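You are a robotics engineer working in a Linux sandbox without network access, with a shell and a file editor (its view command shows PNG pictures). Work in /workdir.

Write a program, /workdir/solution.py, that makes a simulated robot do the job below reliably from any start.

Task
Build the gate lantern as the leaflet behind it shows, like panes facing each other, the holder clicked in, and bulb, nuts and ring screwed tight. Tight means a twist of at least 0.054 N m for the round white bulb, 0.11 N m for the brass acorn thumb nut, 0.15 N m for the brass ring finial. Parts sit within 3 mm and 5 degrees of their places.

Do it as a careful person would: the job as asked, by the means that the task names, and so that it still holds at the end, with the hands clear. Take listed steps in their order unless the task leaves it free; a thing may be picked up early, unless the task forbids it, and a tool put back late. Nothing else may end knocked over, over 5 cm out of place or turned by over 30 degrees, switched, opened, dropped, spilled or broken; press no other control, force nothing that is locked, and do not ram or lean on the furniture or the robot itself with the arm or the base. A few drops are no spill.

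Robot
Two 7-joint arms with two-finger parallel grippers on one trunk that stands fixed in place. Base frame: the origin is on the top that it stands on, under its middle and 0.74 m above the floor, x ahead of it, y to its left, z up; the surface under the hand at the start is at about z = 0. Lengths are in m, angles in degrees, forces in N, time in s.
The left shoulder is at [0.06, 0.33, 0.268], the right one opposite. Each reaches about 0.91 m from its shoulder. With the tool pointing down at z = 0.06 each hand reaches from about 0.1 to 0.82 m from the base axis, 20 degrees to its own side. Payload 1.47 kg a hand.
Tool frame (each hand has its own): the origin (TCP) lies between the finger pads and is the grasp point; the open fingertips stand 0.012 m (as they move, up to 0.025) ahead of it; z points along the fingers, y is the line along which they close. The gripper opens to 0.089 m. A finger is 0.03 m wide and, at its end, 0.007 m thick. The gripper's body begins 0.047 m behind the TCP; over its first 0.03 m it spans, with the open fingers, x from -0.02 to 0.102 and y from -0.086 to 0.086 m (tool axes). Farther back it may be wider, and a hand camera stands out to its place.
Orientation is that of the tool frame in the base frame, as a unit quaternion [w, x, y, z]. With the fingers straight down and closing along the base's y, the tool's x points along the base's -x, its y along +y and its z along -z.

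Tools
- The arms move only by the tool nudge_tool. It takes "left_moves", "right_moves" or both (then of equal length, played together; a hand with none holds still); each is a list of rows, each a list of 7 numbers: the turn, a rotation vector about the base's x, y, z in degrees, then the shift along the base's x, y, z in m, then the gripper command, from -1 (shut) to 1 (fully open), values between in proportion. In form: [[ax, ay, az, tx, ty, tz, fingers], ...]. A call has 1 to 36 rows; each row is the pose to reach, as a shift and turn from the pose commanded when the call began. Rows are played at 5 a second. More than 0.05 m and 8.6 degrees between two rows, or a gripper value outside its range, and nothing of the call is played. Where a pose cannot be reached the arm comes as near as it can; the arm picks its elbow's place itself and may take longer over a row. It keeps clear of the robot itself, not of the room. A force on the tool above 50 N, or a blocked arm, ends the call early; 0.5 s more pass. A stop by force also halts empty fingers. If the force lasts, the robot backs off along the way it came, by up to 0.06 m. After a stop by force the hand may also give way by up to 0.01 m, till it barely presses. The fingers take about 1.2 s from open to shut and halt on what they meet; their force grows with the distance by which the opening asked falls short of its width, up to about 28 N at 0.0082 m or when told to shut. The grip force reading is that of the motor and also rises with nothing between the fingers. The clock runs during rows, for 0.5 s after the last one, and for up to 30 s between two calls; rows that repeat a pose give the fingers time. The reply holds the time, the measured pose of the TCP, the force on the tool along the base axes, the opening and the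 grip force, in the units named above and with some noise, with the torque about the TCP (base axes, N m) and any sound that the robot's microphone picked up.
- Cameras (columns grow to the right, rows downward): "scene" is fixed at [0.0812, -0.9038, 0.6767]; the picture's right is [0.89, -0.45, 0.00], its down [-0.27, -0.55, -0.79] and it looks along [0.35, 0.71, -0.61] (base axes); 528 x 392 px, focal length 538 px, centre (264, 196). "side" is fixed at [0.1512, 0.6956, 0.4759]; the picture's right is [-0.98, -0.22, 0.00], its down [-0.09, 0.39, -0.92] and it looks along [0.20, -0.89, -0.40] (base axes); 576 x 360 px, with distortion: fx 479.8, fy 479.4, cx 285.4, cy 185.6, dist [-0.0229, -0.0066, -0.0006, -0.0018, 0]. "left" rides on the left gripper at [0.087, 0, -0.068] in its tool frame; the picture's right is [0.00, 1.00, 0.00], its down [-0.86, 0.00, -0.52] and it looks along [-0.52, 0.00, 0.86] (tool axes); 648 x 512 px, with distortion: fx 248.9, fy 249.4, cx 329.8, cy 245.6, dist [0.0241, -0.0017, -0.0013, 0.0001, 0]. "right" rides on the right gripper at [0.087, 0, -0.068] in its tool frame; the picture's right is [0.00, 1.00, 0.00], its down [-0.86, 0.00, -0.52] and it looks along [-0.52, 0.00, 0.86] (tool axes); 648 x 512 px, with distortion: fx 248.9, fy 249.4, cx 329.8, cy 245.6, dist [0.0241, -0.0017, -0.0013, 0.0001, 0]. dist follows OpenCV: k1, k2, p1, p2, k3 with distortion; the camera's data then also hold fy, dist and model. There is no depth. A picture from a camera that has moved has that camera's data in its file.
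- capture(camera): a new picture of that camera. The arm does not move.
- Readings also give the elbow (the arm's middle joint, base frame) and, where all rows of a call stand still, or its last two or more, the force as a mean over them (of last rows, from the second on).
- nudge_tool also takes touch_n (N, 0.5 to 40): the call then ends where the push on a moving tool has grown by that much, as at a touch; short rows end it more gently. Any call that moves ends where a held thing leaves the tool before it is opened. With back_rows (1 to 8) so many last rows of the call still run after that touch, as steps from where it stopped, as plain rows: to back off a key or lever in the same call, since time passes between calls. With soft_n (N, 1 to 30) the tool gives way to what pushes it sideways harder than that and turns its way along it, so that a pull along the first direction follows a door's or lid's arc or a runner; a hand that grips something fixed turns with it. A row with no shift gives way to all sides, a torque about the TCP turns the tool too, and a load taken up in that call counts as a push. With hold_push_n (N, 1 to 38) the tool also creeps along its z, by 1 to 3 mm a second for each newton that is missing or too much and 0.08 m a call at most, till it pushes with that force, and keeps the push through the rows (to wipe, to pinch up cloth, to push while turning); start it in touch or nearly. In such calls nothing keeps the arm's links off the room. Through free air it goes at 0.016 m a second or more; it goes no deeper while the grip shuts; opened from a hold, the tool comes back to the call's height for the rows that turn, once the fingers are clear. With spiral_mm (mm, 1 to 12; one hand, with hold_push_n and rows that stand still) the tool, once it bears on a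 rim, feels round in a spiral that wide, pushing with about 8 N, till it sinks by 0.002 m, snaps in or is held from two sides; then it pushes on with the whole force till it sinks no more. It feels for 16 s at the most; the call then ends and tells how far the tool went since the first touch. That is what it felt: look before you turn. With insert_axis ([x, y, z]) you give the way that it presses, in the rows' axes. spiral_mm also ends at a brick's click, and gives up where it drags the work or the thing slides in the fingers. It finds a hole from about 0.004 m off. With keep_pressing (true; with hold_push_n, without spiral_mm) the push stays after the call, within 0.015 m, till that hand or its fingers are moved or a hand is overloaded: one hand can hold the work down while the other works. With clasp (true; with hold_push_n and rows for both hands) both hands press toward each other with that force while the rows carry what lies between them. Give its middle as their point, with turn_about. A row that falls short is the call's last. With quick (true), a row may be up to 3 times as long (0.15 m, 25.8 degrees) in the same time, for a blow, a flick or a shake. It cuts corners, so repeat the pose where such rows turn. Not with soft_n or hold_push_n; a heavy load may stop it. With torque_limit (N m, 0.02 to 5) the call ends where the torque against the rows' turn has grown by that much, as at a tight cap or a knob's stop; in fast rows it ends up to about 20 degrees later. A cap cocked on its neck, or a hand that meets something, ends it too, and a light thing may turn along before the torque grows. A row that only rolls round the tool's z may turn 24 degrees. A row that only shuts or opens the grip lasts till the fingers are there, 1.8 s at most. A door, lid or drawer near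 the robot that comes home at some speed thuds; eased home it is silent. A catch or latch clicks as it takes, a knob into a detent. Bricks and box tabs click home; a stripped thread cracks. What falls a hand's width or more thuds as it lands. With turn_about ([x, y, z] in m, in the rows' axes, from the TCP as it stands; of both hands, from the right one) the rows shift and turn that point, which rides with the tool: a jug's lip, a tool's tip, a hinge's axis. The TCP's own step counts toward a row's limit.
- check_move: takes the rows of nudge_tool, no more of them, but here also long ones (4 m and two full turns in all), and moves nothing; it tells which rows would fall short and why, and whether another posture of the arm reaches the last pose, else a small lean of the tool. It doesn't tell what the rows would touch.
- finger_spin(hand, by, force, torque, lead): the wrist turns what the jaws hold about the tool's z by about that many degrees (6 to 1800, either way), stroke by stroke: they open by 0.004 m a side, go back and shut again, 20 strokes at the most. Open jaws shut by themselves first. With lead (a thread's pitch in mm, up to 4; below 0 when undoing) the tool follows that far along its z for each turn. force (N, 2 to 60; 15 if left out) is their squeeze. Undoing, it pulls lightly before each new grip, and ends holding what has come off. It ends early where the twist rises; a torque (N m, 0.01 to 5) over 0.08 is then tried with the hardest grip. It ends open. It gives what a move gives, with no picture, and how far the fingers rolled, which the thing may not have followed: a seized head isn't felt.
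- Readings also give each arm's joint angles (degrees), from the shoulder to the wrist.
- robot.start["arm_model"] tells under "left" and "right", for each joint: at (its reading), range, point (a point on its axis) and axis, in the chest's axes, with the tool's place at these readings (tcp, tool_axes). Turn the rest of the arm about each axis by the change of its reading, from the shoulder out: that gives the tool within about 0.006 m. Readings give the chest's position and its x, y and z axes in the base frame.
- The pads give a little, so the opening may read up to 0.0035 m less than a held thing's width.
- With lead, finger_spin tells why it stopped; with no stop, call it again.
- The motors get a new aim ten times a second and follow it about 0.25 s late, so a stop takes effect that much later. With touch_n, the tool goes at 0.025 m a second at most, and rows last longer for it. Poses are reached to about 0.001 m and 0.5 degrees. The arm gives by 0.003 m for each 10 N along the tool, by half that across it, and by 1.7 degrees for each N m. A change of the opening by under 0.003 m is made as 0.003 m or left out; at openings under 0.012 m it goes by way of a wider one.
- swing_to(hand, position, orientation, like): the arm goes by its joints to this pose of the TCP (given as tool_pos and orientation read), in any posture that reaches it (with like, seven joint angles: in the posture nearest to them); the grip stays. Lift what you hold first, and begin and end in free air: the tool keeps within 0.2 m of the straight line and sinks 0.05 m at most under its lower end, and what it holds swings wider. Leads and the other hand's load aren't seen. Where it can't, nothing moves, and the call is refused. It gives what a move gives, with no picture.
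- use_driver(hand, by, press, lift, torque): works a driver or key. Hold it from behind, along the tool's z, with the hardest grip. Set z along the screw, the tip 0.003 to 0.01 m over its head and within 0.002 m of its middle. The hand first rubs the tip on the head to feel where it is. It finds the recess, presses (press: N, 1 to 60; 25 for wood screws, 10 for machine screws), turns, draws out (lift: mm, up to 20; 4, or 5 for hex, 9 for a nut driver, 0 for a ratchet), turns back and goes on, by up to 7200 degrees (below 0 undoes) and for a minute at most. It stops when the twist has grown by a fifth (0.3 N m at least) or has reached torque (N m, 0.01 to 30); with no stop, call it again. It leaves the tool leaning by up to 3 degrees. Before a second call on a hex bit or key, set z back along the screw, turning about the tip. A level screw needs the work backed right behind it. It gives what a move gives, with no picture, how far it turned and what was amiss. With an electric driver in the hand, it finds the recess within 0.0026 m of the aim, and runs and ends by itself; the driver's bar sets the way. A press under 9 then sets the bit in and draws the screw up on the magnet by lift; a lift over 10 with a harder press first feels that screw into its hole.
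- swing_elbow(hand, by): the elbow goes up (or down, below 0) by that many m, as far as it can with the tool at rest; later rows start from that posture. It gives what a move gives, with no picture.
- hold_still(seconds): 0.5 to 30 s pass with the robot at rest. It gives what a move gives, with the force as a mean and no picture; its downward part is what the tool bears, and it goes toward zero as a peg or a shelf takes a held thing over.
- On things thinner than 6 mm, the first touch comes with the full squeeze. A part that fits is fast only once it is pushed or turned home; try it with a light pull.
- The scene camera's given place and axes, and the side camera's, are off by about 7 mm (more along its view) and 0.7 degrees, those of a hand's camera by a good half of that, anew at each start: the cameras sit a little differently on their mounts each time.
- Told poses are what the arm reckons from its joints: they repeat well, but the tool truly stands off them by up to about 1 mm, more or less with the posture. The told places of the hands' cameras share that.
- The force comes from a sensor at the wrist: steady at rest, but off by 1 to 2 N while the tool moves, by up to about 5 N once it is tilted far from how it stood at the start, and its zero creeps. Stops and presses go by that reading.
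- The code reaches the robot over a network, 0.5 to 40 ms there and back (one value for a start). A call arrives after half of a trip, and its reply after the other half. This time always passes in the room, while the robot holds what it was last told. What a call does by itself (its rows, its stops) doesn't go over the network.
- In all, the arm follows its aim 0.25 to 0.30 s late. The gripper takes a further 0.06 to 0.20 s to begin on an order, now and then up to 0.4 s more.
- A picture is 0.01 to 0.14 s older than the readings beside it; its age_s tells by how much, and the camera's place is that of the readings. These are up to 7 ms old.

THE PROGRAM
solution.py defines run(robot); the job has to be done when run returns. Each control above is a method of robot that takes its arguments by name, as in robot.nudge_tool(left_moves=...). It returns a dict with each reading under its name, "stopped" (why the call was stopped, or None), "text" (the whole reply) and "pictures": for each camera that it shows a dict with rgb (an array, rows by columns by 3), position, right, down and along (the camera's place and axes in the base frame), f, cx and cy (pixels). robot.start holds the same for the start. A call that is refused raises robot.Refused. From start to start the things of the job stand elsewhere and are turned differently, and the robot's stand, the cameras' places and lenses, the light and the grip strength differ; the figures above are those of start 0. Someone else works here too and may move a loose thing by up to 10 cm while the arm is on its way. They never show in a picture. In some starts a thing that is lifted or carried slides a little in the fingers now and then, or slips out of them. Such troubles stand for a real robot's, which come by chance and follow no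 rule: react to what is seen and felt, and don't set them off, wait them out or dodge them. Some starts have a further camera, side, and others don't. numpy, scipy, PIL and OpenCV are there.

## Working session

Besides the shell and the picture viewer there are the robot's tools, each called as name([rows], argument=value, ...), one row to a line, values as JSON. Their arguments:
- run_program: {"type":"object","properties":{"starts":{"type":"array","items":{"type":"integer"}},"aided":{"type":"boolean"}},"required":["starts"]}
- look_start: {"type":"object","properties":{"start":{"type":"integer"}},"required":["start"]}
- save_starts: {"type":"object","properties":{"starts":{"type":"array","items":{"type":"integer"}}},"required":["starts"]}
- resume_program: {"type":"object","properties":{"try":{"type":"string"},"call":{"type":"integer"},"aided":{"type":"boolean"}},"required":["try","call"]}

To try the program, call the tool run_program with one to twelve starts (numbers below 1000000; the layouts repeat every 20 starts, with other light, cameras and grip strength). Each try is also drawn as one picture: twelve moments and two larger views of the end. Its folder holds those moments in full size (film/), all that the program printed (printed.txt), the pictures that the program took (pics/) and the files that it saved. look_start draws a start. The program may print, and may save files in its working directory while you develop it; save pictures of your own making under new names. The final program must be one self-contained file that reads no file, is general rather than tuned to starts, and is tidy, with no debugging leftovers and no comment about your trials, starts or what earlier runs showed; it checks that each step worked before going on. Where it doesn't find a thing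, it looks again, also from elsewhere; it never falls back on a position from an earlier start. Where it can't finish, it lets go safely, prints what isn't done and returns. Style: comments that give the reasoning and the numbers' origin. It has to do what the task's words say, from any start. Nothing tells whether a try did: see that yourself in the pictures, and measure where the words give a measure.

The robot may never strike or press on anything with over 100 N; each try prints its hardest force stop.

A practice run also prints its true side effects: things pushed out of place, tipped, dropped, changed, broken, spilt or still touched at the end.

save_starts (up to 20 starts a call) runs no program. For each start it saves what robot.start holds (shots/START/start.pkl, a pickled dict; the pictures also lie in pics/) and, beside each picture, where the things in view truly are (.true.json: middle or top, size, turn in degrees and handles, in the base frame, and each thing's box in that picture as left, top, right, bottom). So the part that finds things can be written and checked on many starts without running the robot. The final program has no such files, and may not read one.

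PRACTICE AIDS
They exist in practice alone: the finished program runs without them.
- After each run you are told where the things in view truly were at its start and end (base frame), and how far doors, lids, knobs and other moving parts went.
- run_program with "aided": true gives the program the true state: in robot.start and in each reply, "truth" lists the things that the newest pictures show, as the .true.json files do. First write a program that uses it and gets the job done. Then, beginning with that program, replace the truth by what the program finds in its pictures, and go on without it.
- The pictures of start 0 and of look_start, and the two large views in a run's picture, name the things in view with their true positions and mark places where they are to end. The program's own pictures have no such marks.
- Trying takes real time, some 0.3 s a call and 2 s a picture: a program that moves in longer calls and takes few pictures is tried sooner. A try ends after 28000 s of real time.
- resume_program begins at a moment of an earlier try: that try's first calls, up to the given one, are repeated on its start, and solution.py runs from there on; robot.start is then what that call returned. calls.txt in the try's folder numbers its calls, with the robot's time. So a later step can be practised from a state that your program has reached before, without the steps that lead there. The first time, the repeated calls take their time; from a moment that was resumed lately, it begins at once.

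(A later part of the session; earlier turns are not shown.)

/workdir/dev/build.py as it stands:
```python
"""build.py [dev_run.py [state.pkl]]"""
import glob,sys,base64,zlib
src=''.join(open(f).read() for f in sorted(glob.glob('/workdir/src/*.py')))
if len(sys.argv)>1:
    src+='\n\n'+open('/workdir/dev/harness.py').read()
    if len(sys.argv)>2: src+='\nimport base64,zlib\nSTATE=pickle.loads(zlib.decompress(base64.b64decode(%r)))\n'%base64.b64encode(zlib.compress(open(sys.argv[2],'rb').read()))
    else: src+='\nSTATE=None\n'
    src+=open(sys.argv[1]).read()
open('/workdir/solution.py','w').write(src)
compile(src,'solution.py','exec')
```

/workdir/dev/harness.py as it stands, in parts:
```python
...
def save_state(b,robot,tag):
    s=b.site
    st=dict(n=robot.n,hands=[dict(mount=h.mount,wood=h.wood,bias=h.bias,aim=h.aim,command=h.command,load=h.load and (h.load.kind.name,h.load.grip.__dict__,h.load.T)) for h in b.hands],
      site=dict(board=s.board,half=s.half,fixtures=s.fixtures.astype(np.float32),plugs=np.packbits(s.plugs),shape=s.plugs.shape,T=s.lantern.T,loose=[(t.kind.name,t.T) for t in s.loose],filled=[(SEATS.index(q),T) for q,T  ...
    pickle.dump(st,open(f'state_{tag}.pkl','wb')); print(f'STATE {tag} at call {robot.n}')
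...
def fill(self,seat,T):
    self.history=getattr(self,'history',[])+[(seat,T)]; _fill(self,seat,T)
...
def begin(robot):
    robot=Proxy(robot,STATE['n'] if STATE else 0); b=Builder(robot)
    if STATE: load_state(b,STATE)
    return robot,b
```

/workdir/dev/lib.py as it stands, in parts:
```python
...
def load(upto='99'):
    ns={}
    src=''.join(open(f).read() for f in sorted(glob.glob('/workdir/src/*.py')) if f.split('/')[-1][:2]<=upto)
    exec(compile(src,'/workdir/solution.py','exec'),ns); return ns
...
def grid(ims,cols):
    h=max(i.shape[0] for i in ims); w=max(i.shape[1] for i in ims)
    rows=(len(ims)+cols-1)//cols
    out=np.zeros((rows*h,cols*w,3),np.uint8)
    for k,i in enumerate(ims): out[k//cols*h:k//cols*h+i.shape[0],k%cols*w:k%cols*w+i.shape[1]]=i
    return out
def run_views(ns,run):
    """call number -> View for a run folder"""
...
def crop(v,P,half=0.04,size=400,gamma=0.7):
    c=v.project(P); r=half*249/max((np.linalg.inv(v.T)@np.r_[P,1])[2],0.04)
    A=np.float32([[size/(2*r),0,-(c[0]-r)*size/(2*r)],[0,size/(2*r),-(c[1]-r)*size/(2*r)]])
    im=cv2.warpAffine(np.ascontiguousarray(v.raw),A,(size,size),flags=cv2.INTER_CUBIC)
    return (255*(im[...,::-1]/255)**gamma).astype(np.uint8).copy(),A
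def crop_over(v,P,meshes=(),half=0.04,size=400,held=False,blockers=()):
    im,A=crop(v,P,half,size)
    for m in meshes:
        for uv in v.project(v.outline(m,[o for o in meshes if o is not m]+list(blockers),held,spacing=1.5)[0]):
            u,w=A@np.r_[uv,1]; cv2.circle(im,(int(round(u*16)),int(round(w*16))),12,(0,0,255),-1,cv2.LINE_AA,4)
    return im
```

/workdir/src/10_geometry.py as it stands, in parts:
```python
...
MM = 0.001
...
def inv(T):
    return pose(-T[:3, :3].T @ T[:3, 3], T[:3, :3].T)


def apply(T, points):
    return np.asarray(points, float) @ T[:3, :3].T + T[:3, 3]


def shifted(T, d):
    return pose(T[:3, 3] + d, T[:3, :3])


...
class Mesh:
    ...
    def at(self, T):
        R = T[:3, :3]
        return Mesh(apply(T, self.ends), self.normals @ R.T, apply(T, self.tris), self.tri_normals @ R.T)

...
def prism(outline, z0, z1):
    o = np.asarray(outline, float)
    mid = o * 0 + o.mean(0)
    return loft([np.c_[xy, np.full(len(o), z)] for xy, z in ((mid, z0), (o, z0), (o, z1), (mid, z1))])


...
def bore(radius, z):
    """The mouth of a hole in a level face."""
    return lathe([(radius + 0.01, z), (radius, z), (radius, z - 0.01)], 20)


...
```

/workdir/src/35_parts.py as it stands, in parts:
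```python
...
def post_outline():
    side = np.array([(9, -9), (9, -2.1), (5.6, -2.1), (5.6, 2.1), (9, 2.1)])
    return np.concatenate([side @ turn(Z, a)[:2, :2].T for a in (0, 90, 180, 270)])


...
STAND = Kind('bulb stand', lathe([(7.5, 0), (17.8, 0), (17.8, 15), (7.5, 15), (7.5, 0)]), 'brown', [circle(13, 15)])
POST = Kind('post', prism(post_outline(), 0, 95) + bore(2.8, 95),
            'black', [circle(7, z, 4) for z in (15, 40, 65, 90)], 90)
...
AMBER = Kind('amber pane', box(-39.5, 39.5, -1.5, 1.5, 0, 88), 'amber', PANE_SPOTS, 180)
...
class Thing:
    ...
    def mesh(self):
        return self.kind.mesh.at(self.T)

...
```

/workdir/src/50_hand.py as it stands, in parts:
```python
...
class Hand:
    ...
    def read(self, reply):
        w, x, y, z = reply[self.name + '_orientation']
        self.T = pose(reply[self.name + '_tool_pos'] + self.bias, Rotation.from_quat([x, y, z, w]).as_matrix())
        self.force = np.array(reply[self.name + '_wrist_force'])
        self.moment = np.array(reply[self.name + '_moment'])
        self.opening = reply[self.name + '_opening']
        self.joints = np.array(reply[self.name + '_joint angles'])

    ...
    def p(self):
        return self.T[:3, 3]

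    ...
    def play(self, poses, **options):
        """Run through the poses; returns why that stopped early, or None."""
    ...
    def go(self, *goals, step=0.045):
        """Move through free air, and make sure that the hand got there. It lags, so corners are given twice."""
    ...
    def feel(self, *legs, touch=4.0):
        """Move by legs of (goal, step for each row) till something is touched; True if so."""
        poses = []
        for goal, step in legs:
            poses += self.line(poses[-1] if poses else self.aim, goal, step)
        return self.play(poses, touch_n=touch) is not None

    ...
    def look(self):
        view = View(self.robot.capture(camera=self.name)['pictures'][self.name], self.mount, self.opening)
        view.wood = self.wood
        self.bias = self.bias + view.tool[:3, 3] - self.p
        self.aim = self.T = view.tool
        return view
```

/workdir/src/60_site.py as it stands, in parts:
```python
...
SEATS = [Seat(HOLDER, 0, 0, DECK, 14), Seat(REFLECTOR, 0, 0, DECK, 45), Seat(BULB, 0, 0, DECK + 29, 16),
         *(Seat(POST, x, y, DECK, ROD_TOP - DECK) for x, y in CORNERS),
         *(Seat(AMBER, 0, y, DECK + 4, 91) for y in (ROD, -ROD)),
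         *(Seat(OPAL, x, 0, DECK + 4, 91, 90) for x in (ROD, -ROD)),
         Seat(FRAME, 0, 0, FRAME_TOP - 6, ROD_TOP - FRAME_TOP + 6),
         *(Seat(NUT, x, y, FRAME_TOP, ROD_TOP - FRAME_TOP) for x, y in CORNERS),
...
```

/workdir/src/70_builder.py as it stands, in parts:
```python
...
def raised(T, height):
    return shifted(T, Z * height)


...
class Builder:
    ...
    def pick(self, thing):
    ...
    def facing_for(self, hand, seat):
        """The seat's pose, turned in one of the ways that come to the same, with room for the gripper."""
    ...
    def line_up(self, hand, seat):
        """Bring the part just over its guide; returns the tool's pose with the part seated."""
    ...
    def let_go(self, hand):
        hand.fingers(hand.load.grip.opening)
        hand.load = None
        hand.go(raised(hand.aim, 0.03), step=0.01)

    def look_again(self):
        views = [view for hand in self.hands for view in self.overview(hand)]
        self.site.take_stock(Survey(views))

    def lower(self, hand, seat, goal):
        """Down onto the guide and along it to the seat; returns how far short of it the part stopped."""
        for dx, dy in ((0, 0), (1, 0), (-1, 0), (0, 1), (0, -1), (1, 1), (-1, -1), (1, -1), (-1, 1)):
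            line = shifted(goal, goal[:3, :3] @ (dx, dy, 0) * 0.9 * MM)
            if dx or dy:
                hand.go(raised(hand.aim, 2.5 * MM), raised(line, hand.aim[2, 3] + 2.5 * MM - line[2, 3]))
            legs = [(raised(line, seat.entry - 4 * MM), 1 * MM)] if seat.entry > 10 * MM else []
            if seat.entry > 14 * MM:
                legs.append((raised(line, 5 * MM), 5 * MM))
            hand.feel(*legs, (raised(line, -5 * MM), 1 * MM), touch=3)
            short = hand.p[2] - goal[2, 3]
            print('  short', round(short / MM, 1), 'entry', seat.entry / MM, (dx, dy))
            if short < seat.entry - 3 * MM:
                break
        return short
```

View /workdir/v/a.png

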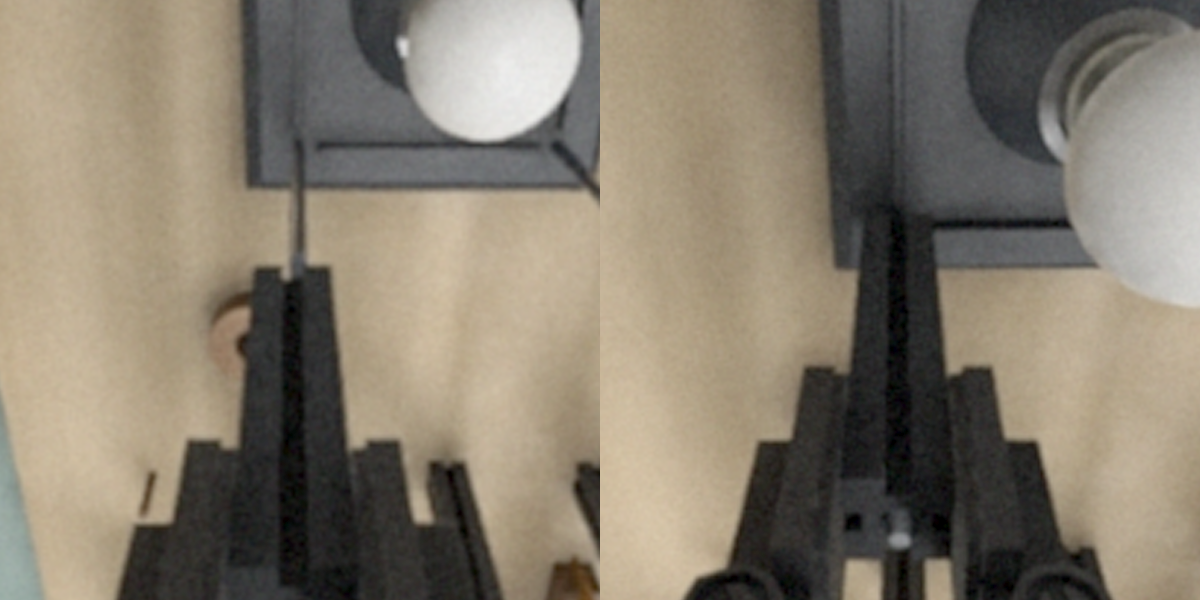

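```bash
cd /workdir; python - <<'EOF'
import re
s=open('src/70_builder.py').read()
i=s.index('    def lower(self')
s=s[:i]+'''    def lower(self, hand, seat, goal):
        """Down onto the guide and along it to the seat; returns how far short of it the part stopped."""
        for dx, dy in ((0, 0), (1, 0), (-1, 0), (0, 1), (0, -1), (1, 1), (-1, -1), (1, -1), (-1, 1)):
            line = shifted(goal, goal[:3, :3] @ (dx, dy, 0) * 0.9 * MM)
            if dx or dy:
                hand.go(raised(hand.aim, 2.5 * MM), raised(line, hand.aim[2, 3] + 2.5 * MM - line[2, 3]))
            touched = hand.feel((raised(line, max(seat.entry - 7 * MM, 0)), 1 * MM), touch=3)
            short = hand.p[2] - goal[2, 3]
            print('  short', round(short / MM, 1), 'entry', seat.entry / MM, (dx, dy))
            if not touched or short < seat.entry - 3.5 * MM:
                break
        for _ in range(4):
            legs = [(raised(line, 8 * MM), 5 * MM)] if short > 12 * MM else []
            hand.feel(*legs, (raised(line, -6 * MM), 1.5 * MM), touch=6)
            before, short = short, hand.p[2] - goal[2, 3]
            print('  short', round(short / MM, 1), hand.force, hand.moment, ((hand.p - line[:3, 3]) / MM).round(1))
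            if short < 1.5 * MM or before - short < 0.7 * MM:
                break
            line = shifted(line, hand.force * [1, 1, 0] * 0.15 * MM)
        return short
'''
open('src/70_builder.py','w').write(s)
s=open('src/35_parts.py').read()
s=s.replace("prism(post_outline(), 0, 95) + bore(2.8, 95)","prism(post_outline(), 0, 96) + bore(2.8, 96)")
open('src/35_parts.py','w').write(s)
EOF
cat > dev/r2.py <<'EOF'
def get(b,kind):
    for k in range(2):
        try: return b.pick([t for t in b.site.loose if t.kind is kind][0])
        except Trouble as e: print('TROUBLE',e); b.look_again()
def run(robot):
    robot,b=begin(robot); hand=b.hands[1]
    for i in range(3,12):
        seat=SEATS[i]
        if i>3: hand=get(b,seat.kind)
        place,goal=b.line_up(hand,seat); save_state(b,robot,f'{i}_over')
        short=b.lower(hand,seat,goal)
        if short>0.008: hand.look(); return
        b.let_go(hand); hand.look(); b.site.fill(seat,place); save_state(b,robot,f'{i}_done')
EOF
python dev/build.py dev/r2.py runs/012_start9/state_3_over.pkl
```

```text
(no output)
```

resume_program(try="012_start9", call=125)

```text
start 9: the program ran to its end; ended at 513 s after 118 calls; force stops 0; side effects: la pane3 is still touched; picture: runs/013_start9/film.png
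truly, at the start (base frame, m): silver cone reflector middle [0.347, 0.06, 0.032], turned -76.0 degrees; grooved corner post middle [0.255, 0.155, 0.06], turned -90.0 degrees; amber pane middle [0.255, 0.245, 0.056], turned -90.0 degrees; grooved corner post middle [0.325, 0.155, 0.06], turned -90.0 degrees; opal pane middle [0.325, 0.245, 0.056], turned -90.0 degrees; grooved corner post middle [0.395, 0.155, 0.06], turned -90.0 degrees; amber pane middle [0.395, 0.245, 0.056], turned -90.0 degrees; grooved corner post middle [0.465, 0.155, 0.06], turned -90.0 degrees; opal pane middle [0.465, 0.245, 0.056], turned -90.0 degrees; square top frame middle [0.345, -0.22, 0.031], turned -90.0 degrees; copper lantern roof middle [0.47, -0.22, 0.047], turned -90.0 degrees; black rain disc middle [0.34, -0.345, 0.027], turned -90.0 degrees; ivory lamp holder middle [0.255, 0.07, 0.035], turned -90.0 degrees; round white bulb middle [0.415, 0.075, 0.049], turned -90.0 degrees; brass acorn thumb nut middle [0.245, -0.18, 0.021], turned -90.0 degrees; brass acorn thumb nut middle [0.245, -0.235, 0.021], turned -90.0 degrees
truly, at the end (base frame, m): silver cone reflector middle [0.35, -0.055, 0.05], turned -88.0 degrees; grooved corner post middle [0.303, -0.1, 0.078], turned 180.0 degrees; amber pane middle [0.349, -0.009, 0.08], turned 0.0 degrees; grooved corner post middle [0.303, -0.009, 0.078], turned -180.0 degrees; opal pane middle [0.325, 0.245, 0.056], turned -90.0 degrees; grooved corner post middle [0.396, -0.1, 0.078], turned -93.0 degrees; amber pane middle [0.349, -0.1, 0.08], turned 0.0 degrees; grooved corner post middle [0.395, -0.009, 0.078], turned 179.0 degrees; opal pane middle [0.394, -0.052, 0.168], turned -90.0 degrees; square top frame middle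 [0.345, -0.22, 0.031], turned -90.0 degrees; copper lantern roof middle [0.47, -0.22, 0.047], turned -90.0 degrees; black rain disc middle [0.34, -0.345, 0.027], turned -90.0 degrees; ivory lamp holder middle [0.35, -0.055, 0.053], turned -126.0 degrees; round white bulb middle [0.35, -0.055, 0.094], turned -88.0 degrees; brass acorn thumb nut middle [0.245, -0.18, 0.021], turned -90.0 degrees; brass acorn thumb nut middle [0.245, -0.235, 0.021], turned -90.0 degrees
85.6 nudge l 1  p=[395.8, -54.8, 223.1] F=[0.2, -2.5, 0.8] Mz=0.0 w=2.9/21.7 
STATE 9_over at call 224
   [225] t=488.1 nudge l 13 {'touch_n': 3} p=[395.8, -55.1, 216.7] F=[0.8, -1.0, 1.3] Mz=0.0 w=2.9/21.6 stopped in row 10: TOUCH
  short 89.6 entry 91.0 (0, 0)
   [226] t=489.3 nudge l 3  p=[396.1, -54.4, 219.2] F=[0.2, -1.8, -0.2] Mz=0.02 w=2.9/22.1 
   [227] t=491.0 nudge l 9 {'touch_n': 3} p=[395.9, -54.6, 217.2] F=[0.4, -0.5, 1.3] Mz=0.0 w=2.9/22.0 stopped in row 6: TOUCH
  short 90.1 entry 91.0 (1, 0)
   [228] t=492.1 nudge l 3  p=[395.9, -54.5, 219.8] F=[-0.1, -2.8, -0.4] Mz=0.02 w=2.9/21.1 
   [229] t=493.9 nudge l 9 {'touch_n': 3} p=[396.0, -54.5, 216.9] F=[0.2, -1.8, -0.5] Mz=0.01 w=2.9/22.0 stopped in row 6: TOUCH
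  short 89.8 entry 91.0 (-1, 0)
   [230] t=495.1 nudge l 3  p=[395.5, -54.5, 220.2] F=[0.8, -2.9, -0.5] Mz=-0.04 w=2.9/22.0 
   [231] t=497.0 nudge l 9 {'touch_n': 3} p=[395.3, -54.0, 217.2] F=[1.1, -2.1, 0.6] Mz=-0.02 w=2.9/22.1 stopped in row 7: TOUCH
  short 90.1 entry 91.0 (0, 1)
   [232] t=498.2 nudge l 3  p=[395.8, -54.7, 219.6] F=[0.0, -3.6, -0.4] Mz=0.01 w=2.9/22.0 
   [233] t=500.0 nudge l 9 {'touch_n': 3} p=[396.5, -54.6, 216.9] F=[0.0, -2.8, 0.8] Mz=0.01 w=2.9/22.1 stopped in row 6: TOUCH
  short 89.8 entry 91.0 (0, -1)
   [234] t=501.1 nudge l 3  p=[395.6, -54.2, 218.9] F=[1.1, -2.5, -0.6] Mz=-0.03 w=2.9/22.2 
   [235] t=502.7 nudge l 9 {'touch_n': 3} p=[395.5, -54.7, 217.0] F=[0.6, -1.0, 1.4] Mz=-0.03 w=2.9/21.7 stopped in row 6: TOUCH
  short 89.9 entry 91.0 (1, 1)
   [236] t=503.9 nudge l 3  p=[395.9, -53.9, 219.0] F=[0.0, -2.9, -0.6] Mz=0.02 w=2.9/21.4 
   [237] t=505.6 nudge l 9 {'touch_n': 3} p=[396.6, -53.5, 217.6] F=[-0.2, -1.6, 1.3] Mz=0.03 w=2.9/21.9 stopped in row 6: TOUCH
  short 90.5 entry 91.0 (-1, -1)
   [238] t=506.7 nudge l 3  p=[396.9, -53.7, 219.2] F=[0.4, -1.5, -0.5] Mz=0.0 w=2.9/22.0 
   [239] t=508.6 nudge l 10 {'touch_n': 3} p=[397.5, -54.3, 217.2] F=[0.6, 0.0, 1.5] Mz=0.0 w=2.9/22.0 stopped in row 7: TOUCH
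  short 90.1 entry 91.0 (1, -1)
   [240] t=509.7 nudge l 3  p=[394.8, -53.8, 219.3] F=[0.8, -1.1, 0.0] Mz=-0.02 w=2.9/22.1 
   [241] t=511.5 nudge l 9 {'touch_n': 3} p=[394.5, -53.8, 217.0] F=[1.0, -1.0, 1.0] Mz=-0.02 w=2.9/22.1 stopped in row 6: TOUCH
  short 89.9 entry 91.0 (-1, 1)
   [242] t=512.5 nudge l 27 {'touch_n': 6} p=[394.2, -54.1, 216.6] F=[0.6, -1.3, 0.5] Mz=0.01 w=2.9/22.3 stopped in row 3: TOUCH
  short 89.5 [ 0.6 -1.3  0.5] [-0.18  0.16  0.01] [-0.9 -0.7 89.5]
   [243] capture left
```

```bash
cd /workdir; cut -c1-200 runs/013_start9/printed.txt | grep -v -e capture | head -175 | grep -e short -e load -e lantern -e seen -e STATE -e grip -e TROU -e place -e TOUCH; cat > dev/t10.py <<'EOF'
from lib import *
import sys
ns=load(); globals().update(ns)
V=run_views(ns,'013_start9'); print(V.keys())
ims=[]
ks=list(V)[-4:]
for k in ks:
    v=V[k]
    ims.append(crop(v,np.array([0.37,-0.055,0.12]),0.09,600)[0])
cv2.imwrite('/workdir/v/a.png',grid(ims,2)); print(ks)
EOF
cd dev; python t10.py
```

```text
  place score 6.0
  load [-0.48  0.01  1.1 ] [ 0.02 -0.26 -0.14] 0.49
  lantern [350.57 -55.52  11.72] [-0.02 -0.02  0.04] 0.82
STATE 3_over at call 128
  short 102.8 entry 110.0 (0, 0)
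   [130] t=326.1 nudge l 29 {'touch_n': 6} p=[396.5, -8.2, 128.3] F=[0.2, 0.3, 1.2] Mz=0.01 w=18.0/25.1 stopped in row 29: TOUCH
  short -1.7 [0.2 0.3 1.2] [0.01 0.08 0.01] [-0.   0.5 -1.7]
STATE 3_done at call 133
  grip left 6.0 29 0.030000000000000002
  seen [-0.2 -0.1 -0. ] -1.7 0.55
  place score 5.9
  load [-0.89 -0.31  0.67] [ 0.1  -0.55 -0.08] 0.5
  lantern [350.37 -55.56  11.6 ] [ 0.06 -0.    0.1 ] 0.59
STATE 4_over at call 142
  short 103.1 entry 110.0 (0, 0)
   [144] t=351.5 nudge l 29 {'touch_n': 6} p=[396.4, -100.6, 127.3] F=[0.6, 0.3, 0.9] Mz=0.01 w=18.0/24.5 stopped in row 29: TOUCH
  short -0.7 [0.6 0.3 0.9] [0.01 0.12 0.01] [ 0.   0.  -0.7]
STATE 4_done at call 147
  grip left 6.0 42 0.030000000000000002
  seen [ 0.9  0.  -0. ] 1.0 0.55
  place score 6.0
  load [-0.33 -0.09  0.36] [ 0.1  -0.01 -0.05] 0.38
  lantern [350.58 -55.87  11.55] [0.02 0.   0.14] 0.51
STATE 5_over at call 156
  short 103.5 entry 110.0 (0, 0)
   [158] t=376.8 nudge l 29 {'touch_n': 6} p=[304.4, -101.9, 127.6] F=[0.5, 0.3, 1.1] Mz=0.01 w=18.0/25.0 stopped in row 29: TOUCH
  short -0.2 [0.5 0.3 1.1] [-0.06  0.06  0.01] [ 0.1 -0.4 -0.2]
STATE 5_done at call 161
  grip left 6.0 36 0.030000000000000002
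  seen [ 0.8 -0.2 -0. ] -2.1 0.55
  place score 6.0
  load [-2.08 -0.23  1.24] [ 0.13 -0.86 -0.08] 0.52
  lantern [350.15 -55.33  11.78] [-0.06  0.01  0.1 ] 0.61
STATE 6_over at call 170
  short 103.3 entry 110.0 (0, 0)
   [172] t=403.3 nudge l 29 {'touch_n': 6} p=[304.5, -9.1, 127.9] F=[0.4, 0.6, 1.1] Mz=0.01 w=18.0/25.4 stopped in row 29: TOUCH
  short -1.0 [0.4 0.6 1.1] [-0.03  0.13  0.01] [ 0.6  0.1 -1. ]
STATE 6_done at call 175
  grip left 6.0 -66 0.015
  seen [-0.6  0.3 -0. ] -0.4 0.74
  place score 5.0
  load [ 1.17 -0.27 -0.23] [0.06 0.24 0.13] 0.64
  lantern [350.32 -55.24  11.72] [0.04 0.01 0.11] 0.51
STATE 7_over at call 184
   [185] t=421.4 nudge l 13 {'touch_n': 3} p=[350.8, -8.3, 218.1] F=[0.6, 0.5, 0.7] Mz=0.01 w=2.9/21.7 stopped in row 9: TOUCH
  short 91.2 entry 91.0 (0, 0)
  short 84.0 entry 91.0 (1, 0)
   [188] t=430.3 nudge l 26 {'touch_n': 6} p=[350.2, -8.9, 129.9] F=[0.1, 0.4, 1.2] Mz=0.02 w=2.9/21.9 stopped in row 24: TOUCH
  short 3.0 [0.1 0.4 1.2] [-0.02  0.03  0.02] [-0.3 -0.7  3. ]
   [189] t=431.5 nudge l 6 {'touch_n': 6} p=[349.9, -8.1, 129.8] F=[0.8, 0.5, 1.0] Mz=0.01 w=2.9/21.7 stopped in row 4: TOUCH
  short 2.9 [0.8 0.5 1. ] [-0.03  0.14  0.01] [-0.6  0.1  2.9]
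STATE 7_done at call 192
  grip left 6.0 -76 0.015
  seen [ 0.   0.1 -0. ] -0.1 0.73
  place score 5.0
  load [ 1.27 -0.23 -0.25] [0.05 0.44 0.17] 0.65
  lantern [350.37 -55.16  11.87] [ 0.01 -0.04  0.04] 0.54
STATE 8_over at call 201
   [202] t=450.6 nudge l 13 {'touch_n': 3} p=[350.1, -100.7, 217.8] F=[0.3, 0.3, 1.1] Mz=0.01 w=2.9/22.4 stopped in row 8: TOUCH
  short 90.6 entry 91.0 (0, 0)
   [204] t=453.6 nudge l 10 {'touch_n': 3} p=[350.7, -100.1, 217.5] F=[0.7, 0.6, 1.0] Mz=0.0 w=2.9/22.5 stopped in row 6: TOUCH
  short 90.3 entry 91.0 (1, 0)
   [206] t=456.4 nudge l 9 {'touch_n': 3} p=[348.8, -99.5, 217.9] F=[0.6, 0.5, 0.9] Mz=0.0 w=2.9/21.8 stopped in row 6: TOUCH
  short 90.7 entry 91.0 (-1, 0)
   [208] t=459.3 nudge l 10 {'touch_n': 3} p=[349.5, -101.6, 217.7] F=[0.5, 0.2, 0.8] Mz=0.01 w=2.9/22.2 stopped in row 6: TOUCH
  short 90.5 entry 91.0 (0, 1)
  short 84.0 entry 91.0 (0, -1)
   [211] t=468.3 nudge l 26 {'touch_n': 6} p=[350.0, -99.2, 129.2] F=[0.4, 0.7, 1.1] Mz=0.01 w=2.9/21.6 stopped in row 24: TOUCH
  short 2.0 [0.4 0.7 1.1] [-0.06  0.1   0.01] [0.2 0.  2. ]
   [212] t=469.7 nudge l 6 {'touch_n': 6} p=[350.0, -99.1, 129.3] F=[0.5, 0.4, 0.9] Mz=0.0 w=2.9/21.9 stopped in row 4: TOUCH
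  short 2.1 [0.5 0.4 0.9] [-0.04  0.08  0.  ] [0.2 0.  2.1]
STATE 8_done at call 215
  grip left 6.0 -78 0.015
  seen [-0.1 -0.5  0. ] 0.3 0.8
  place score 5.0
  load [ 3.17 -0.04 -0.09] [-0.07  1.89  0.09] 0.7
  lantern [350.59 -55.3   11.68] [-0.03 -0.02  0.07] 0.55
STATE 9_over at call 224
   [225] t=488.1 nudge l 13 {'touch_n': 3} p=[395.8, -55.1, 216.7] F=[0.8, -1.0, 1.3] Mz=0.0 w=2.9/21.6 stopped in row 10: TOUCH
  short 89.6 entry 91.0 (0, 0)
   [227] t=491.0 nudge l 9 {'touch_n': 3} p=[395.9, -54.6, 217.2] F=[0.4, -0.5, 1.3] Mz=0.0 w=2.9/22.0 stopped in row 6: TOUCH
  short 90.1 entry 91.0 (1, 0)
   [229] t=493.9 nudge l 9 {'touch_n': 3} p=[396.0, -54.5, 216.9] F=[0.2, -1.8, -0.5] Mz=0.01 w=2.9/22.0 stopped in row 6: TOUCH
  short 89.8 entry 91.0 (-1, 0)
   [231] t=497.0 nudge l 9 {'touch_n': 3} p=[395.3, -54.0, 217.2] F=[1.1, -2.1, 0.6] Mz=-0.02 w=2.9/22.1 stopped in row 7: TOUCH
  short 90.1 entry 91.0 (0, 1)
   [233] t=500.0 nudge l 9 {'touch_n': 3} p=[396.5, -54.6, 216.9] F=[0.0, -2.8, 0.8] Mz=0.01 w=2.9/22.1 stopped in row 6: TOUCH
  short 89.8 entry 91.0 (0, -1)
   [235] t=502.7 nudge l 9 {'touch_n': 3} p=[395.5, -54.7, 217.0] F=[0.6, -1.0, 1.4] Mz=-0.03 w=2.9/21.7 stopped in row 6: TOUCH
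  short 89.9 entry 91.0 (1, 1)
   [237] t=505.6 nudge l 9 {'touch_n': 3} p=[396.6, -53.5, 217.6] F=[-0.2, -1.6, 1.3] Mz=0.03 w=2.9/21.9 stopped in row 6: TOUCH
  short 90.5 entry 91.0 (-1, -1)
   [239] t=508.6 nudge l 10 {'touch_n': 3} p=[397.5, -54.3, 217.2] F=[0.6, 0.0, 1.5] Mz=0.0 w=2.9/22.0 stopped in row 7: TOUCH
  short 90.1 entry 91.0 (1, -1)
   [241] t=511.5 nudge l 9 {'touch_n': 3} p=[394.5, -53.8, 217.0] F=[1.0, -1.0, 1.0] Mz=-0.02 w=2.9/22.1 stopped in row 6: TOUCH
  short 89.9 entry 91.0 (-1, 1)
   [242] t=512.5 nudge l 27 {'touch_n': 6} p=[394.2, -54.1, 216.6] F=[0.6, -1.3, 0.5] Mz=0.01 w=2.9/22.3 stopped in row 3: TOUCH
  short 89.5 [ 0.6 -1.3  0.5] [-0.18  0.16  0.01] [-0.9 -0.7 89.5]
dict_keys([127, 133, 135, 141, 147, 149, 155, 161, 163, 169, 175, 177, 183, 192, 194, 200, 215, 217, 223, 243])
[215, 217, 223, 243]
```

View /workdir/v/a.png

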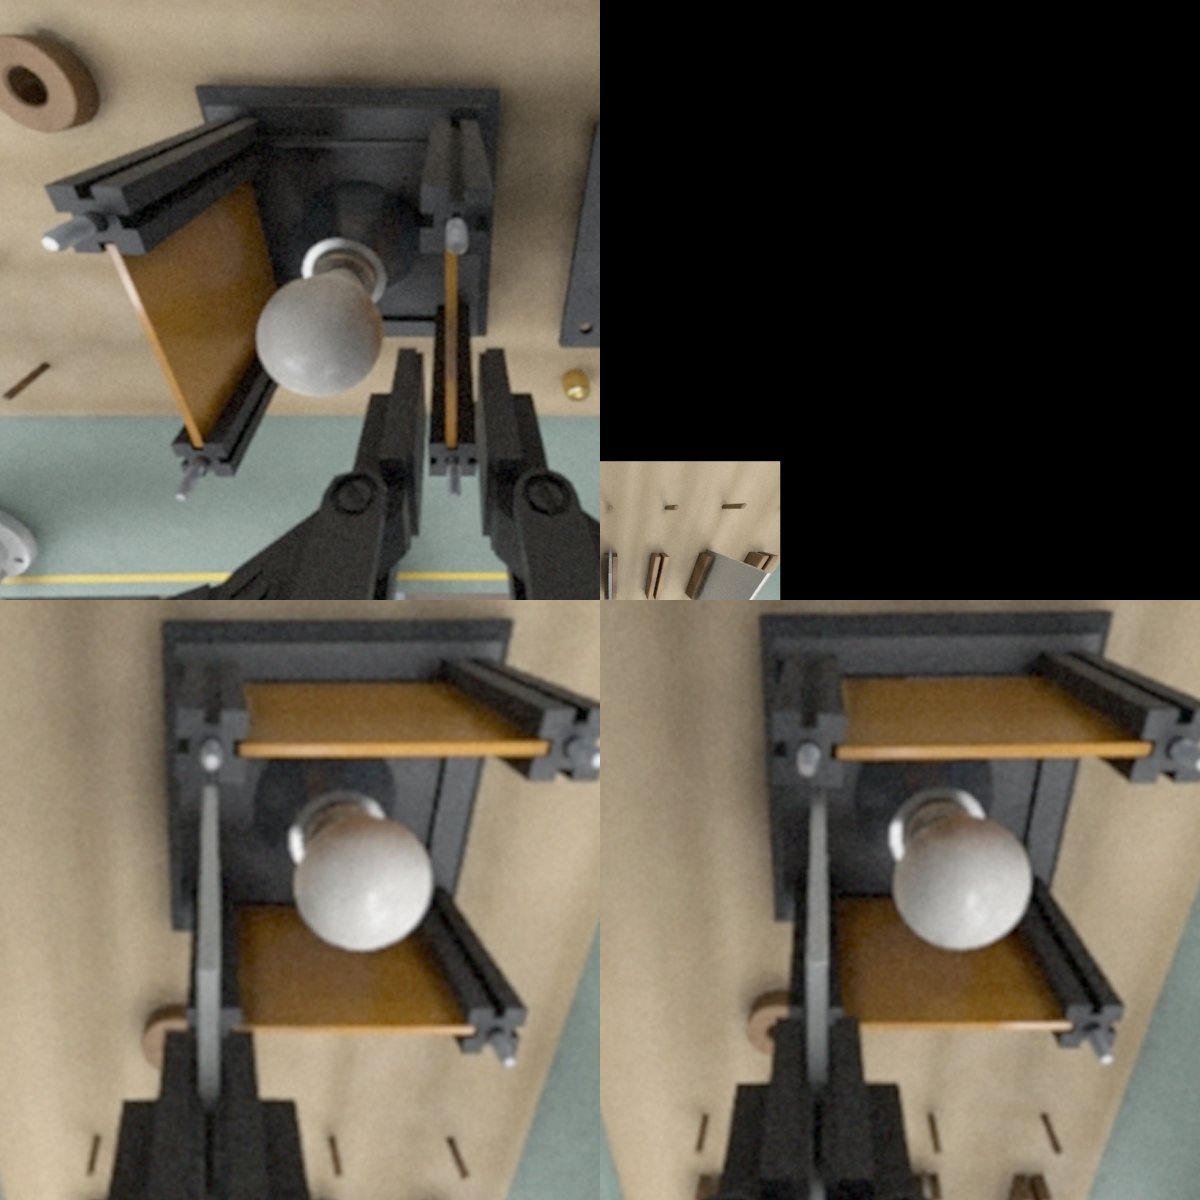

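```bash
cd /workdir; cat > dev/r2.py <<'EOF'
def run(robot):
    robot,b=begin(robot); hand=b.hands[1]; seat=SEATS[9]
    hand.load.T=inv(hand.load.grip.tool)
    place=b.facing_for(hand,seat); goal=b.site.lantern.T@place@inv(hand.load.T)
    def off(dx,dy,h): return raised(shifted(goal,goal[:3,:3]@(dx,dy,0)*MM),h*MM)
    def where(): return (goal[:3,:3].T@(hand.p-goal[:3,3])*[1,1,-1]/MM).round(1)
    hand.go(off(0,0,96))
    for dx,dy in ((0,0),(0,-0.6),(0,0.6),(1,0),(-1,0),(0,1.2),(0,-1.2),(2,0),(-2,0)):
        hand.go(off(dx,dy,94),off(dx,dy,94)); t=hand.feel((off(dx,dy,85),0.001),touch=3); print('PROBE',dx,dy,t,where())
        hand.go(raised(hand.aim,goal[2,3]+0.094-hand.p[2]))
    for dx,dy in ((1,1.5),(-2,-1.2)):
        hand.go(off(dx,dy,94),off(dx,dy,94)); t=hand.feel((off(dx,dy,85),0.001),touch=3); print('START own',dx,dy,t,where())
        h=where()[2]
        for r in (0.7,1.4,2.1,2.8):
            stop=hand.play([off(dx+r*np.cos(a),dy+r*np.sin(a),h-3) for a in np.arange(0,6.3,0.5/max(r,1))],touch_n=6); print('  loop',r,where(),stop and 'stop',hand.force)
            if where()[2]<h-1.5: break
        hand.go(raised(hand.aim,goal[2,3]+0.094-hand.p[2]))
    hand.look()
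    for dx,dy in ((1,1.5),(-2,-1.2)):
        hand.go(off(dx,dy,94),off(dx,dy,94)); t=hand.feel((off(dx,dy,85),0.001),touch=3); print('START spiral',dx,dy,t,where())
        hand.play([hand.aim]*3,hold_push_n=3,spiral_mm=4); hand.aim=hand.T; print('  spiral',where(),hand.force)
        hand.go(raised(hand.aim,goal[2,3]+0.094-hand.p[2]),step=0.01)
    hand.look()
EOF
python dev/build.py dev/r2.py runs/013_start9/state_9_over.pkl
```

```text
(no output)
```

resume_program(try="013_start9", call=224)

```text
start 9: the program ran to its end; ended at 596 s after 50 calls; force stops 0; side effects: la pane3 is still touched; picture: runs/014_start9/film.png
truly, at the start (base frame, m): silver cone reflector middle [0.347, 0.06, 0.032], turned -76.0 degrees; grooved corner post middle [0.255, 0.155, 0.06], turned -90.0 degrees; amber pane middle [0.255, 0.245, 0.056], turned -90.0 degrees; grooved corner post middle [0.325, 0.155, 0.06], turned -90.0 degrees; opal pane middle [0.325, 0.245, 0.056], turned -90.0 degrees; grooved corner post middle [0.395, 0.155, 0.06], turned -90.0 degrees; amber pane middle [0.395, 0.245, 0.056], turned -90.0 degrees; grooved corner post middle [0.465, 0.155, 0.06], turned -90.0 degrees; opal pane middle [0.465, 0.245, 0.056], turned -90.0 degrees; square top frame middle [0.345, -0.22, 0.031], turned -90.0 degrees; copper lantern roof middle [0.47, -0.22, 0.047], turned -90.0 degrees; black rain disc middle [0.34, -0.345, 0.027], turned -90.0 degrees; ivory lamp holder middle [0.255, 0.07, 0.035], turned -90.0 degrees; round white bulb middle [0.415, 0.075, 0.049], turned -90.0 degrees; brass acorn thumb nut middle [0.245, -0.18, 0.021], turned -90.0 degrees; brass acorn thumb nut middle [0.245, -0.235, 0.021], turned -90.0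 degrees
truly, at the end (base frame, m): silver cone reflector middle [0.35, -0.055, 0.05], turned -88.0 degrees; grooved corner post middle [0.303, -0.1, 0.078], turned 180.0 degrees; amber pane middle [0.349, -0.009, 0.08], turned 0.0 degrees; grooved corner post middle [0.304, -0.009, 0.078], turned -180.0 degrees; opal pane middle [0.325, 0.245, 0.056], turned -90.0 degrees; grooved corner post middle [0.395, -0.102, 0.078], turned -97.0 degrees; amber pane middle [0.349, -0.1, 0.08], turned -1.0 degrees; grooved corner post middle [0.396, -0.009, 0.078], turned 178.0 degrees; opal pane middle [0.397, -0.048, 0.169], turned -86.0 degrees; square top frame middle [0.345, -0.22, 0.031], turned -90.0 degrees; copper lantern roof middle [0.47, -0.22, 0.047], turned -90.0 degrees; black rain disc middle [0.34, -0.345, 0.027], turned -90.0 degrees; ivory lamp holder middle [0.35, -0.055, 0.053], turned -126.0 degrees; round white bulb middle [0.35, -0.056, 0.094], turned -88.0 degrees; brass acorn thumb nut middle [0.245, -0.18, 0.021], turned -90.0 degrees; brass acorn thumb nut middle [0.245, -0.235, 0.021], turned -90.0 degrees
T own 1 1.5 True [ 0.7  1.8 91.4]
   [255] t=527.5 nudge l 13 {'touch_n': 6} p=[395.2, -56.1, 218.2] F=[0.3, 1.6, 5.3] Mz=-0.01 w=2.9/21.8 
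  loop 0.7 [ 1.7  0.9 91.1] None [0.3 1.6 5.3]
   [256] t=531.6 nudge l 18 {'touch_n': 6} p=[395.7, -56.6, 214.7] F=[0.7, 0.2, 0.4] Mz=-0.01 w=2.9/21.9 
  loop 1.4 [ 2.2  0.4 87.6] None [0.7 0.2 0.4]
   [257] t=532.3 nudge l 1  p=[394.8, -56.8, 221.2] F=[0.7, 0.6, 0.4] Mz=0.0 w=2.9/21.9 
   [258] t=533.5 nudge l 3  p=[397.4, -52.4, 220.9] F=[0.8, 0.5, 0.3] Mz=0.0 w=2.9/21.6 
   [259] t=535.2 nudge l 9 {'touch_n': 3} p=[397.6, -52.5, 218.3] F=[0.8, 0.6, 0.9] Mz=0.0 w=2.9/22.3 stopped in row 6: TOUCH
START own -2 -1.2 True [-1.9 -1.5 91.2]
   [260] t=538.3 nudge l 13 {'touch_n': 6} p=[397.9, -53.2, 218.2] F=[0.4, 1.0, 5.5] Mz=-0.01 w=2.9/22.1 
  loop 0.7 [-1.2 -1.8 91.1] None [0.4 1.  5.5]
   [261] t=542.5 nudge l 18 {'touch_n': 6} p=[397.8, -53.7, 217.8] F=[0.0, 1.2, 5.4] Mz=0.01 w=2.9/22.3 
  loop 1.4 [-0.7 -1.7 90.7] None [0.  1.2 5.4]
   [262] t=548.4 nudge l 27 {'touch_n': 6} p=[397.8, -53.7, 217.7] F=[0.7, 1.2, 4.6] Mz=0.0 w=2.9/21.9 
  loop 2.1 [-0.7 -1.7 90.6] None [0.7 1.2 4.6]
   [263] t=556.1 nudge l 36 {'touch_n': 6} p=[397.9, -53.8, 217.6] F=[0.3, 1.1, 4.2] Mz=0.0 w=2.9/21.8 
  loop 2.8 [-0.6 -1.8 90.5] None [0.3 1.1 4.2]
   [264] t=557.0 nudge l 1  p=[397.6, -54.2, 218.0] F=[0.6, 1.1, -0.1] Mz=0.01 w=2.9/22.3 
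   [265] capture left
   [266] t=558.2 nudge l 3  p=[394.4, -56.2, 221.2] F=[0.5, 0.3, 0.4] Mz=0.0 w=2.9/21.9 
   [267] t=560.7 nudge l 10 {'touch_n': 3} p=[394.4, -55.9, 212.3] F=[1.0, 0.2, 0.6] Mz=0.0 w=2.9/21.8 
START spiral 1 1.5 False [ 1.6  2.  85.7]
   [268] t=573.3 nudge l 3 {'hold_push_n': 3, 'spiral_mm': 4} p=[394.9, -56.1, 135.8] F=[0.5, 0.1, 0.8] Mz=0.0 w=2.9/22.3 
  spiral [1.8 1.5 9.2] [0.5 0.1 0.8]
   [269] t=575.6 nudge l 9  p=[394.7, -55.9, 220.7] F=[0.8, -0.2, 0.2] Mz=-0.01 w=2.9/22.3 
   [270] t=576.7 nudge l 3  p=[397.0, -52.6, 220.4] F=[0.3, -0.6, 0.6] Mz=0.02 w=2.9/21.8 
   [271] t=578.5 nudge l 9 {'touch_n': 3} p=[397.9, -52.6, 217.7] F=[0.4, -0.2, 1.5] Mz=0.0 w=2.9/22.0 stopped in row 6: TOUCH
START spiral -2 -1.2 True [-1.7 -1.5 91.1]
   [272] t=595.6 nudge l 3 {'hold_push_n': 3, 'spiral_mm': 4} p=[400.0, -49.9, 216.6] F=[-5.6, 1.6, 4.3] Mz=0.24 w=3.5/22.5 the left tool went since the first touch: [0.0025, 0.0029, -0.0011]
  spiral [-4.4 -3.6 90. ] [-5.6  1.6  4.3]
   [273] t=596.4 nudge l 1  p=[399.8, -49.7, 217.4] F=[-4.8, 0.8, -0.5] Mz=0.2 w=3.5/22.3 
   [274] capture left
```

```bash
cd /workdir; grep -e PROBE -e START -e loop -e spiral runs/014_start9/printed.txt | cut -c1-420
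```

```text
PROBE 0 0 True [-0.3  0.  90.8]
PROBE 0 -0.6 True [ 0.3 -0.7 91.2]
PROBE 0 0.6 True [-0.2  0.6 90.8]
PROBE 1 0 False [ 0.7  0.2 84.6]
PROBE -1 0 True [-1.  0. 91.]
PROBE 0 1.2 True [ 0.4  0.9 90.9]
PROBE 0 -1.2 True [ 0.2 -1.7 91. ]
PROBE 2 0 False [ 1.4  0.4 85. ]
PROBE -2 0 True [-2.1  0.2 91.1]
START own 1 1.5 True [ 0.7  1.8 91.4]
  loop 0.7 [ 1.7  0.9 91.1] None [0.3 1.6 5.3]
  loop 1.4 [ 2.2  0.4 87.6] None [0.7 0.2 0.4]
START own -2 -1.2 True [-1.9 -1.5 91.2]
  loop 0.7 [-1.2 -1.8 91.1] None [0.4 1.  5.5]
  loop 1.4 [-0.7 -1.7 90.7] None [0.  1.2 5.4]
  loop 2.1 [-0.7 -1.7 90.6] None [0.7 1.2 4.6]
  loop 2.8 [-0.6 -1.8 90.5] None [0.3 1.1 4.2]
START spiral 1 1.5 False [ 1.6  2.  85.7]
   [268] t=573.3 nudge l 3 {'hold_push_n': 3, 'spiral_mm': 4} p=[394.9, -56.1, 135.8] F=[0.5, 0.1, 0.8] Mz=0.0 w=2.9/22.3 
  spiral [1.8 1.5 9.2] [0.5 0.1 0.8]
START spiral -2 -1.2 True [-1.7 -1.5 91.1]
   [272] t=595.6 nudge l 3 {'hold_push_n': 3, 'spiral_mm': 4} p=[400.0, -49.9, 216.6] F=[-5.6, 1.6, 4.3] Mz=0.24 w=3.5/22.5 the left tool went since the first touch: [0.0025, 0.0029, -0.0011]
  spiral [-4.4 -3.6 90. ] [-5.6  1.6  4.3]
```

```bash
cd /workdir; python - <<'EOF'
import json,glob
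f=sorted(glob.glob('shots/9/pics/*scene*.true.json') or glob.glob('shots/9/*/*.true.json') or glob.glob('shots/9/*.true.json'))
print(f)
d=json.load(open(f[0]))
for t in (d if isinstance(d,list) else d.get('things',d)): print({k:v for k,v in t.items() if k!='box'})
EOF
```

```text
['shots/9/pics/000_scene.true.json']
{'name': 'silver cone reflector', 'centre': [0.347, 0.06, 0.032], 'size': [0.059, 0.059, 0.04], 'yaw': -76.0, 'tilt': 0, 'foot_top_z': [0.012, 0.052]}
{'name': 'grooved corner post', 'centre': [0.255, 0.155, 0.06], 'size': [0.018, 0.018, 0.095], 'yaw': -90.0, 'tilt': 0, 'foot_top_z': [0.012, 0.107]}
{'name': 'amber pane', 'centre': [0.255, 0.245, 0.056], 'size': [0.079, 0.003, 0.088], 'yaw': -90.0, 'tilt': 0, 'foot_top_z': [0.012, 0.1]}
{'name': 'grooved corner post', 'centre': [0.325, 0.155, 0.06], 'size': [0.018, 0.018, 0.095], 'yaw': -90.0, 'tilt': 0, 'foot_top_z': [0.012, 0.107]}
{'name': 'opal pane', 'centre': [0.325, 0.245, 0.056], 'size': [0.079, 0.003, 0.088], 'yaw': -90.0, 'tilt': 0, 'foot_top_z': [0.012, 0.1]}
{'name': 'grooved corner post', 'centre': [0.395, 0.155, 0.06], 'size': [0.018, 0.018, 0.095], 'yaw': -90.0, 'tilt': 0, 'foot_top_z': [0.012, 0.107]}
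{'name': 'amber pane', 'centre': [0.395, 0.245, 0.056], 'size': [0.079, 0.003, 0.088], 'yaw': -90.0, 'tilt': 0, 'foot_top_z': [0.012, 0.1]}
{'name': 'grooved corner post', 'centre': [0.465, 0.155, 0.06], 'size': [0.018, 0.018, 0.095], 'yaw': -90.0, 'tilt': 0, 'foot_top_z': [0.012, 0.107]}
{'name': 'opal pane', 'centre': [0.465, 0.245, 0.056], 'size': [0.079, 0.003, 0.088], 'yaw': -90.0, 'tilt': 0, 'foot_top_z': [0.012, 0.1]}
{'name': 'square top frame', 'centre': [0.345, -0.22, 0.031], 'size': [0.118, 0.118, 0.006], 'yaw': -90.0, 'tilt': 0, 'foot_top_z': [0.028, 0.034]}
{'name': 'copper lantern roof', 'centre': [0.47, -0.22, 0.047], 'size': [0.1, 0.1, 0.069], 'yaw': -90.0, 'tilt': 0, 'foot_top_z': [0.012, 0.081]}
{'name': 'black rain disc', 'centre': [0.34, -0.345, 0.027], 'size': [0.048, 0.048, 0.01], 'yaw': -90.0, 'tilt': 0, 'foot_top_z': [0.022, 0.032]}
{'name': 'ivory lamp holder', 'centre': [0.255, 0.07, 0.035], 'size': [0.026, 0.026, 0.045], 'yaw': -90.0, 'tilt': 0, 'foot_top_z': [0.012, 0.057]}
{'name': 'round white bulb', 'centre': [0.415, 0.075, 0.049], 'size': [0.041, 0.041, 0.074], 'yaw': -90.0, 'tilt': 0, 'foot_top_z': [0.012, 0.086]}
{'name': 'brass acorn thumb nut', 'centre': [0.245, -0.18, 0.021], 'size': [0.017, 0.017, 0.017], 'yaw': -90.0, 'tilt': 0, 'foot_top_z': [0.012, 0.029]}
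{'name': 'brass acorn thumb nut', 'centre': [0.245, -0.235, 0.021], 'size': [0.017, 0.017, 0.017], 'yaw': -90.0, 'tilt': 0, 'foot_top_z': [0.012, 0.029]}
```

```bash
cd /workdir; sed -i 's/prism(post_outline(), 0, 96) + bore(2.8, 96)/prism(post_outline(), 0, 95) + bore(2.8, 95)/' src/35_parts.py; sed -i 's/DECK + 4, 91/DECK + 6, 89/' src/60_site.py; cat > dev/t10.py <<'EOF'
from lib import *
import sys
ns=load(); globals().update(ns)
V=run_views(ns,'013_start9')
ims=[]
for k in (183,200,223):
    v=V[k]; T=v.tool@v.load[1]
    P=apply(T,np.array([0.03,0,0.05])); P2=apply(T,np.array([-0.03,0,0.05]))
    if np.linalg.norm(P2-v.eye)<np.linalg.norm(P-v.eye): P=P2
    ims.append(crop_over(v,P,[AMBER.mesh.at(T)],0.035,520,held=True))
    ims.append(crop(v,P,0.035,520)[0])
cv2.imwrite('/workdir/v/a.png',grid(ims[::2]+ims[1::2],3))
EOF
cd dev; python t10.py
```

```text
(no output)
```

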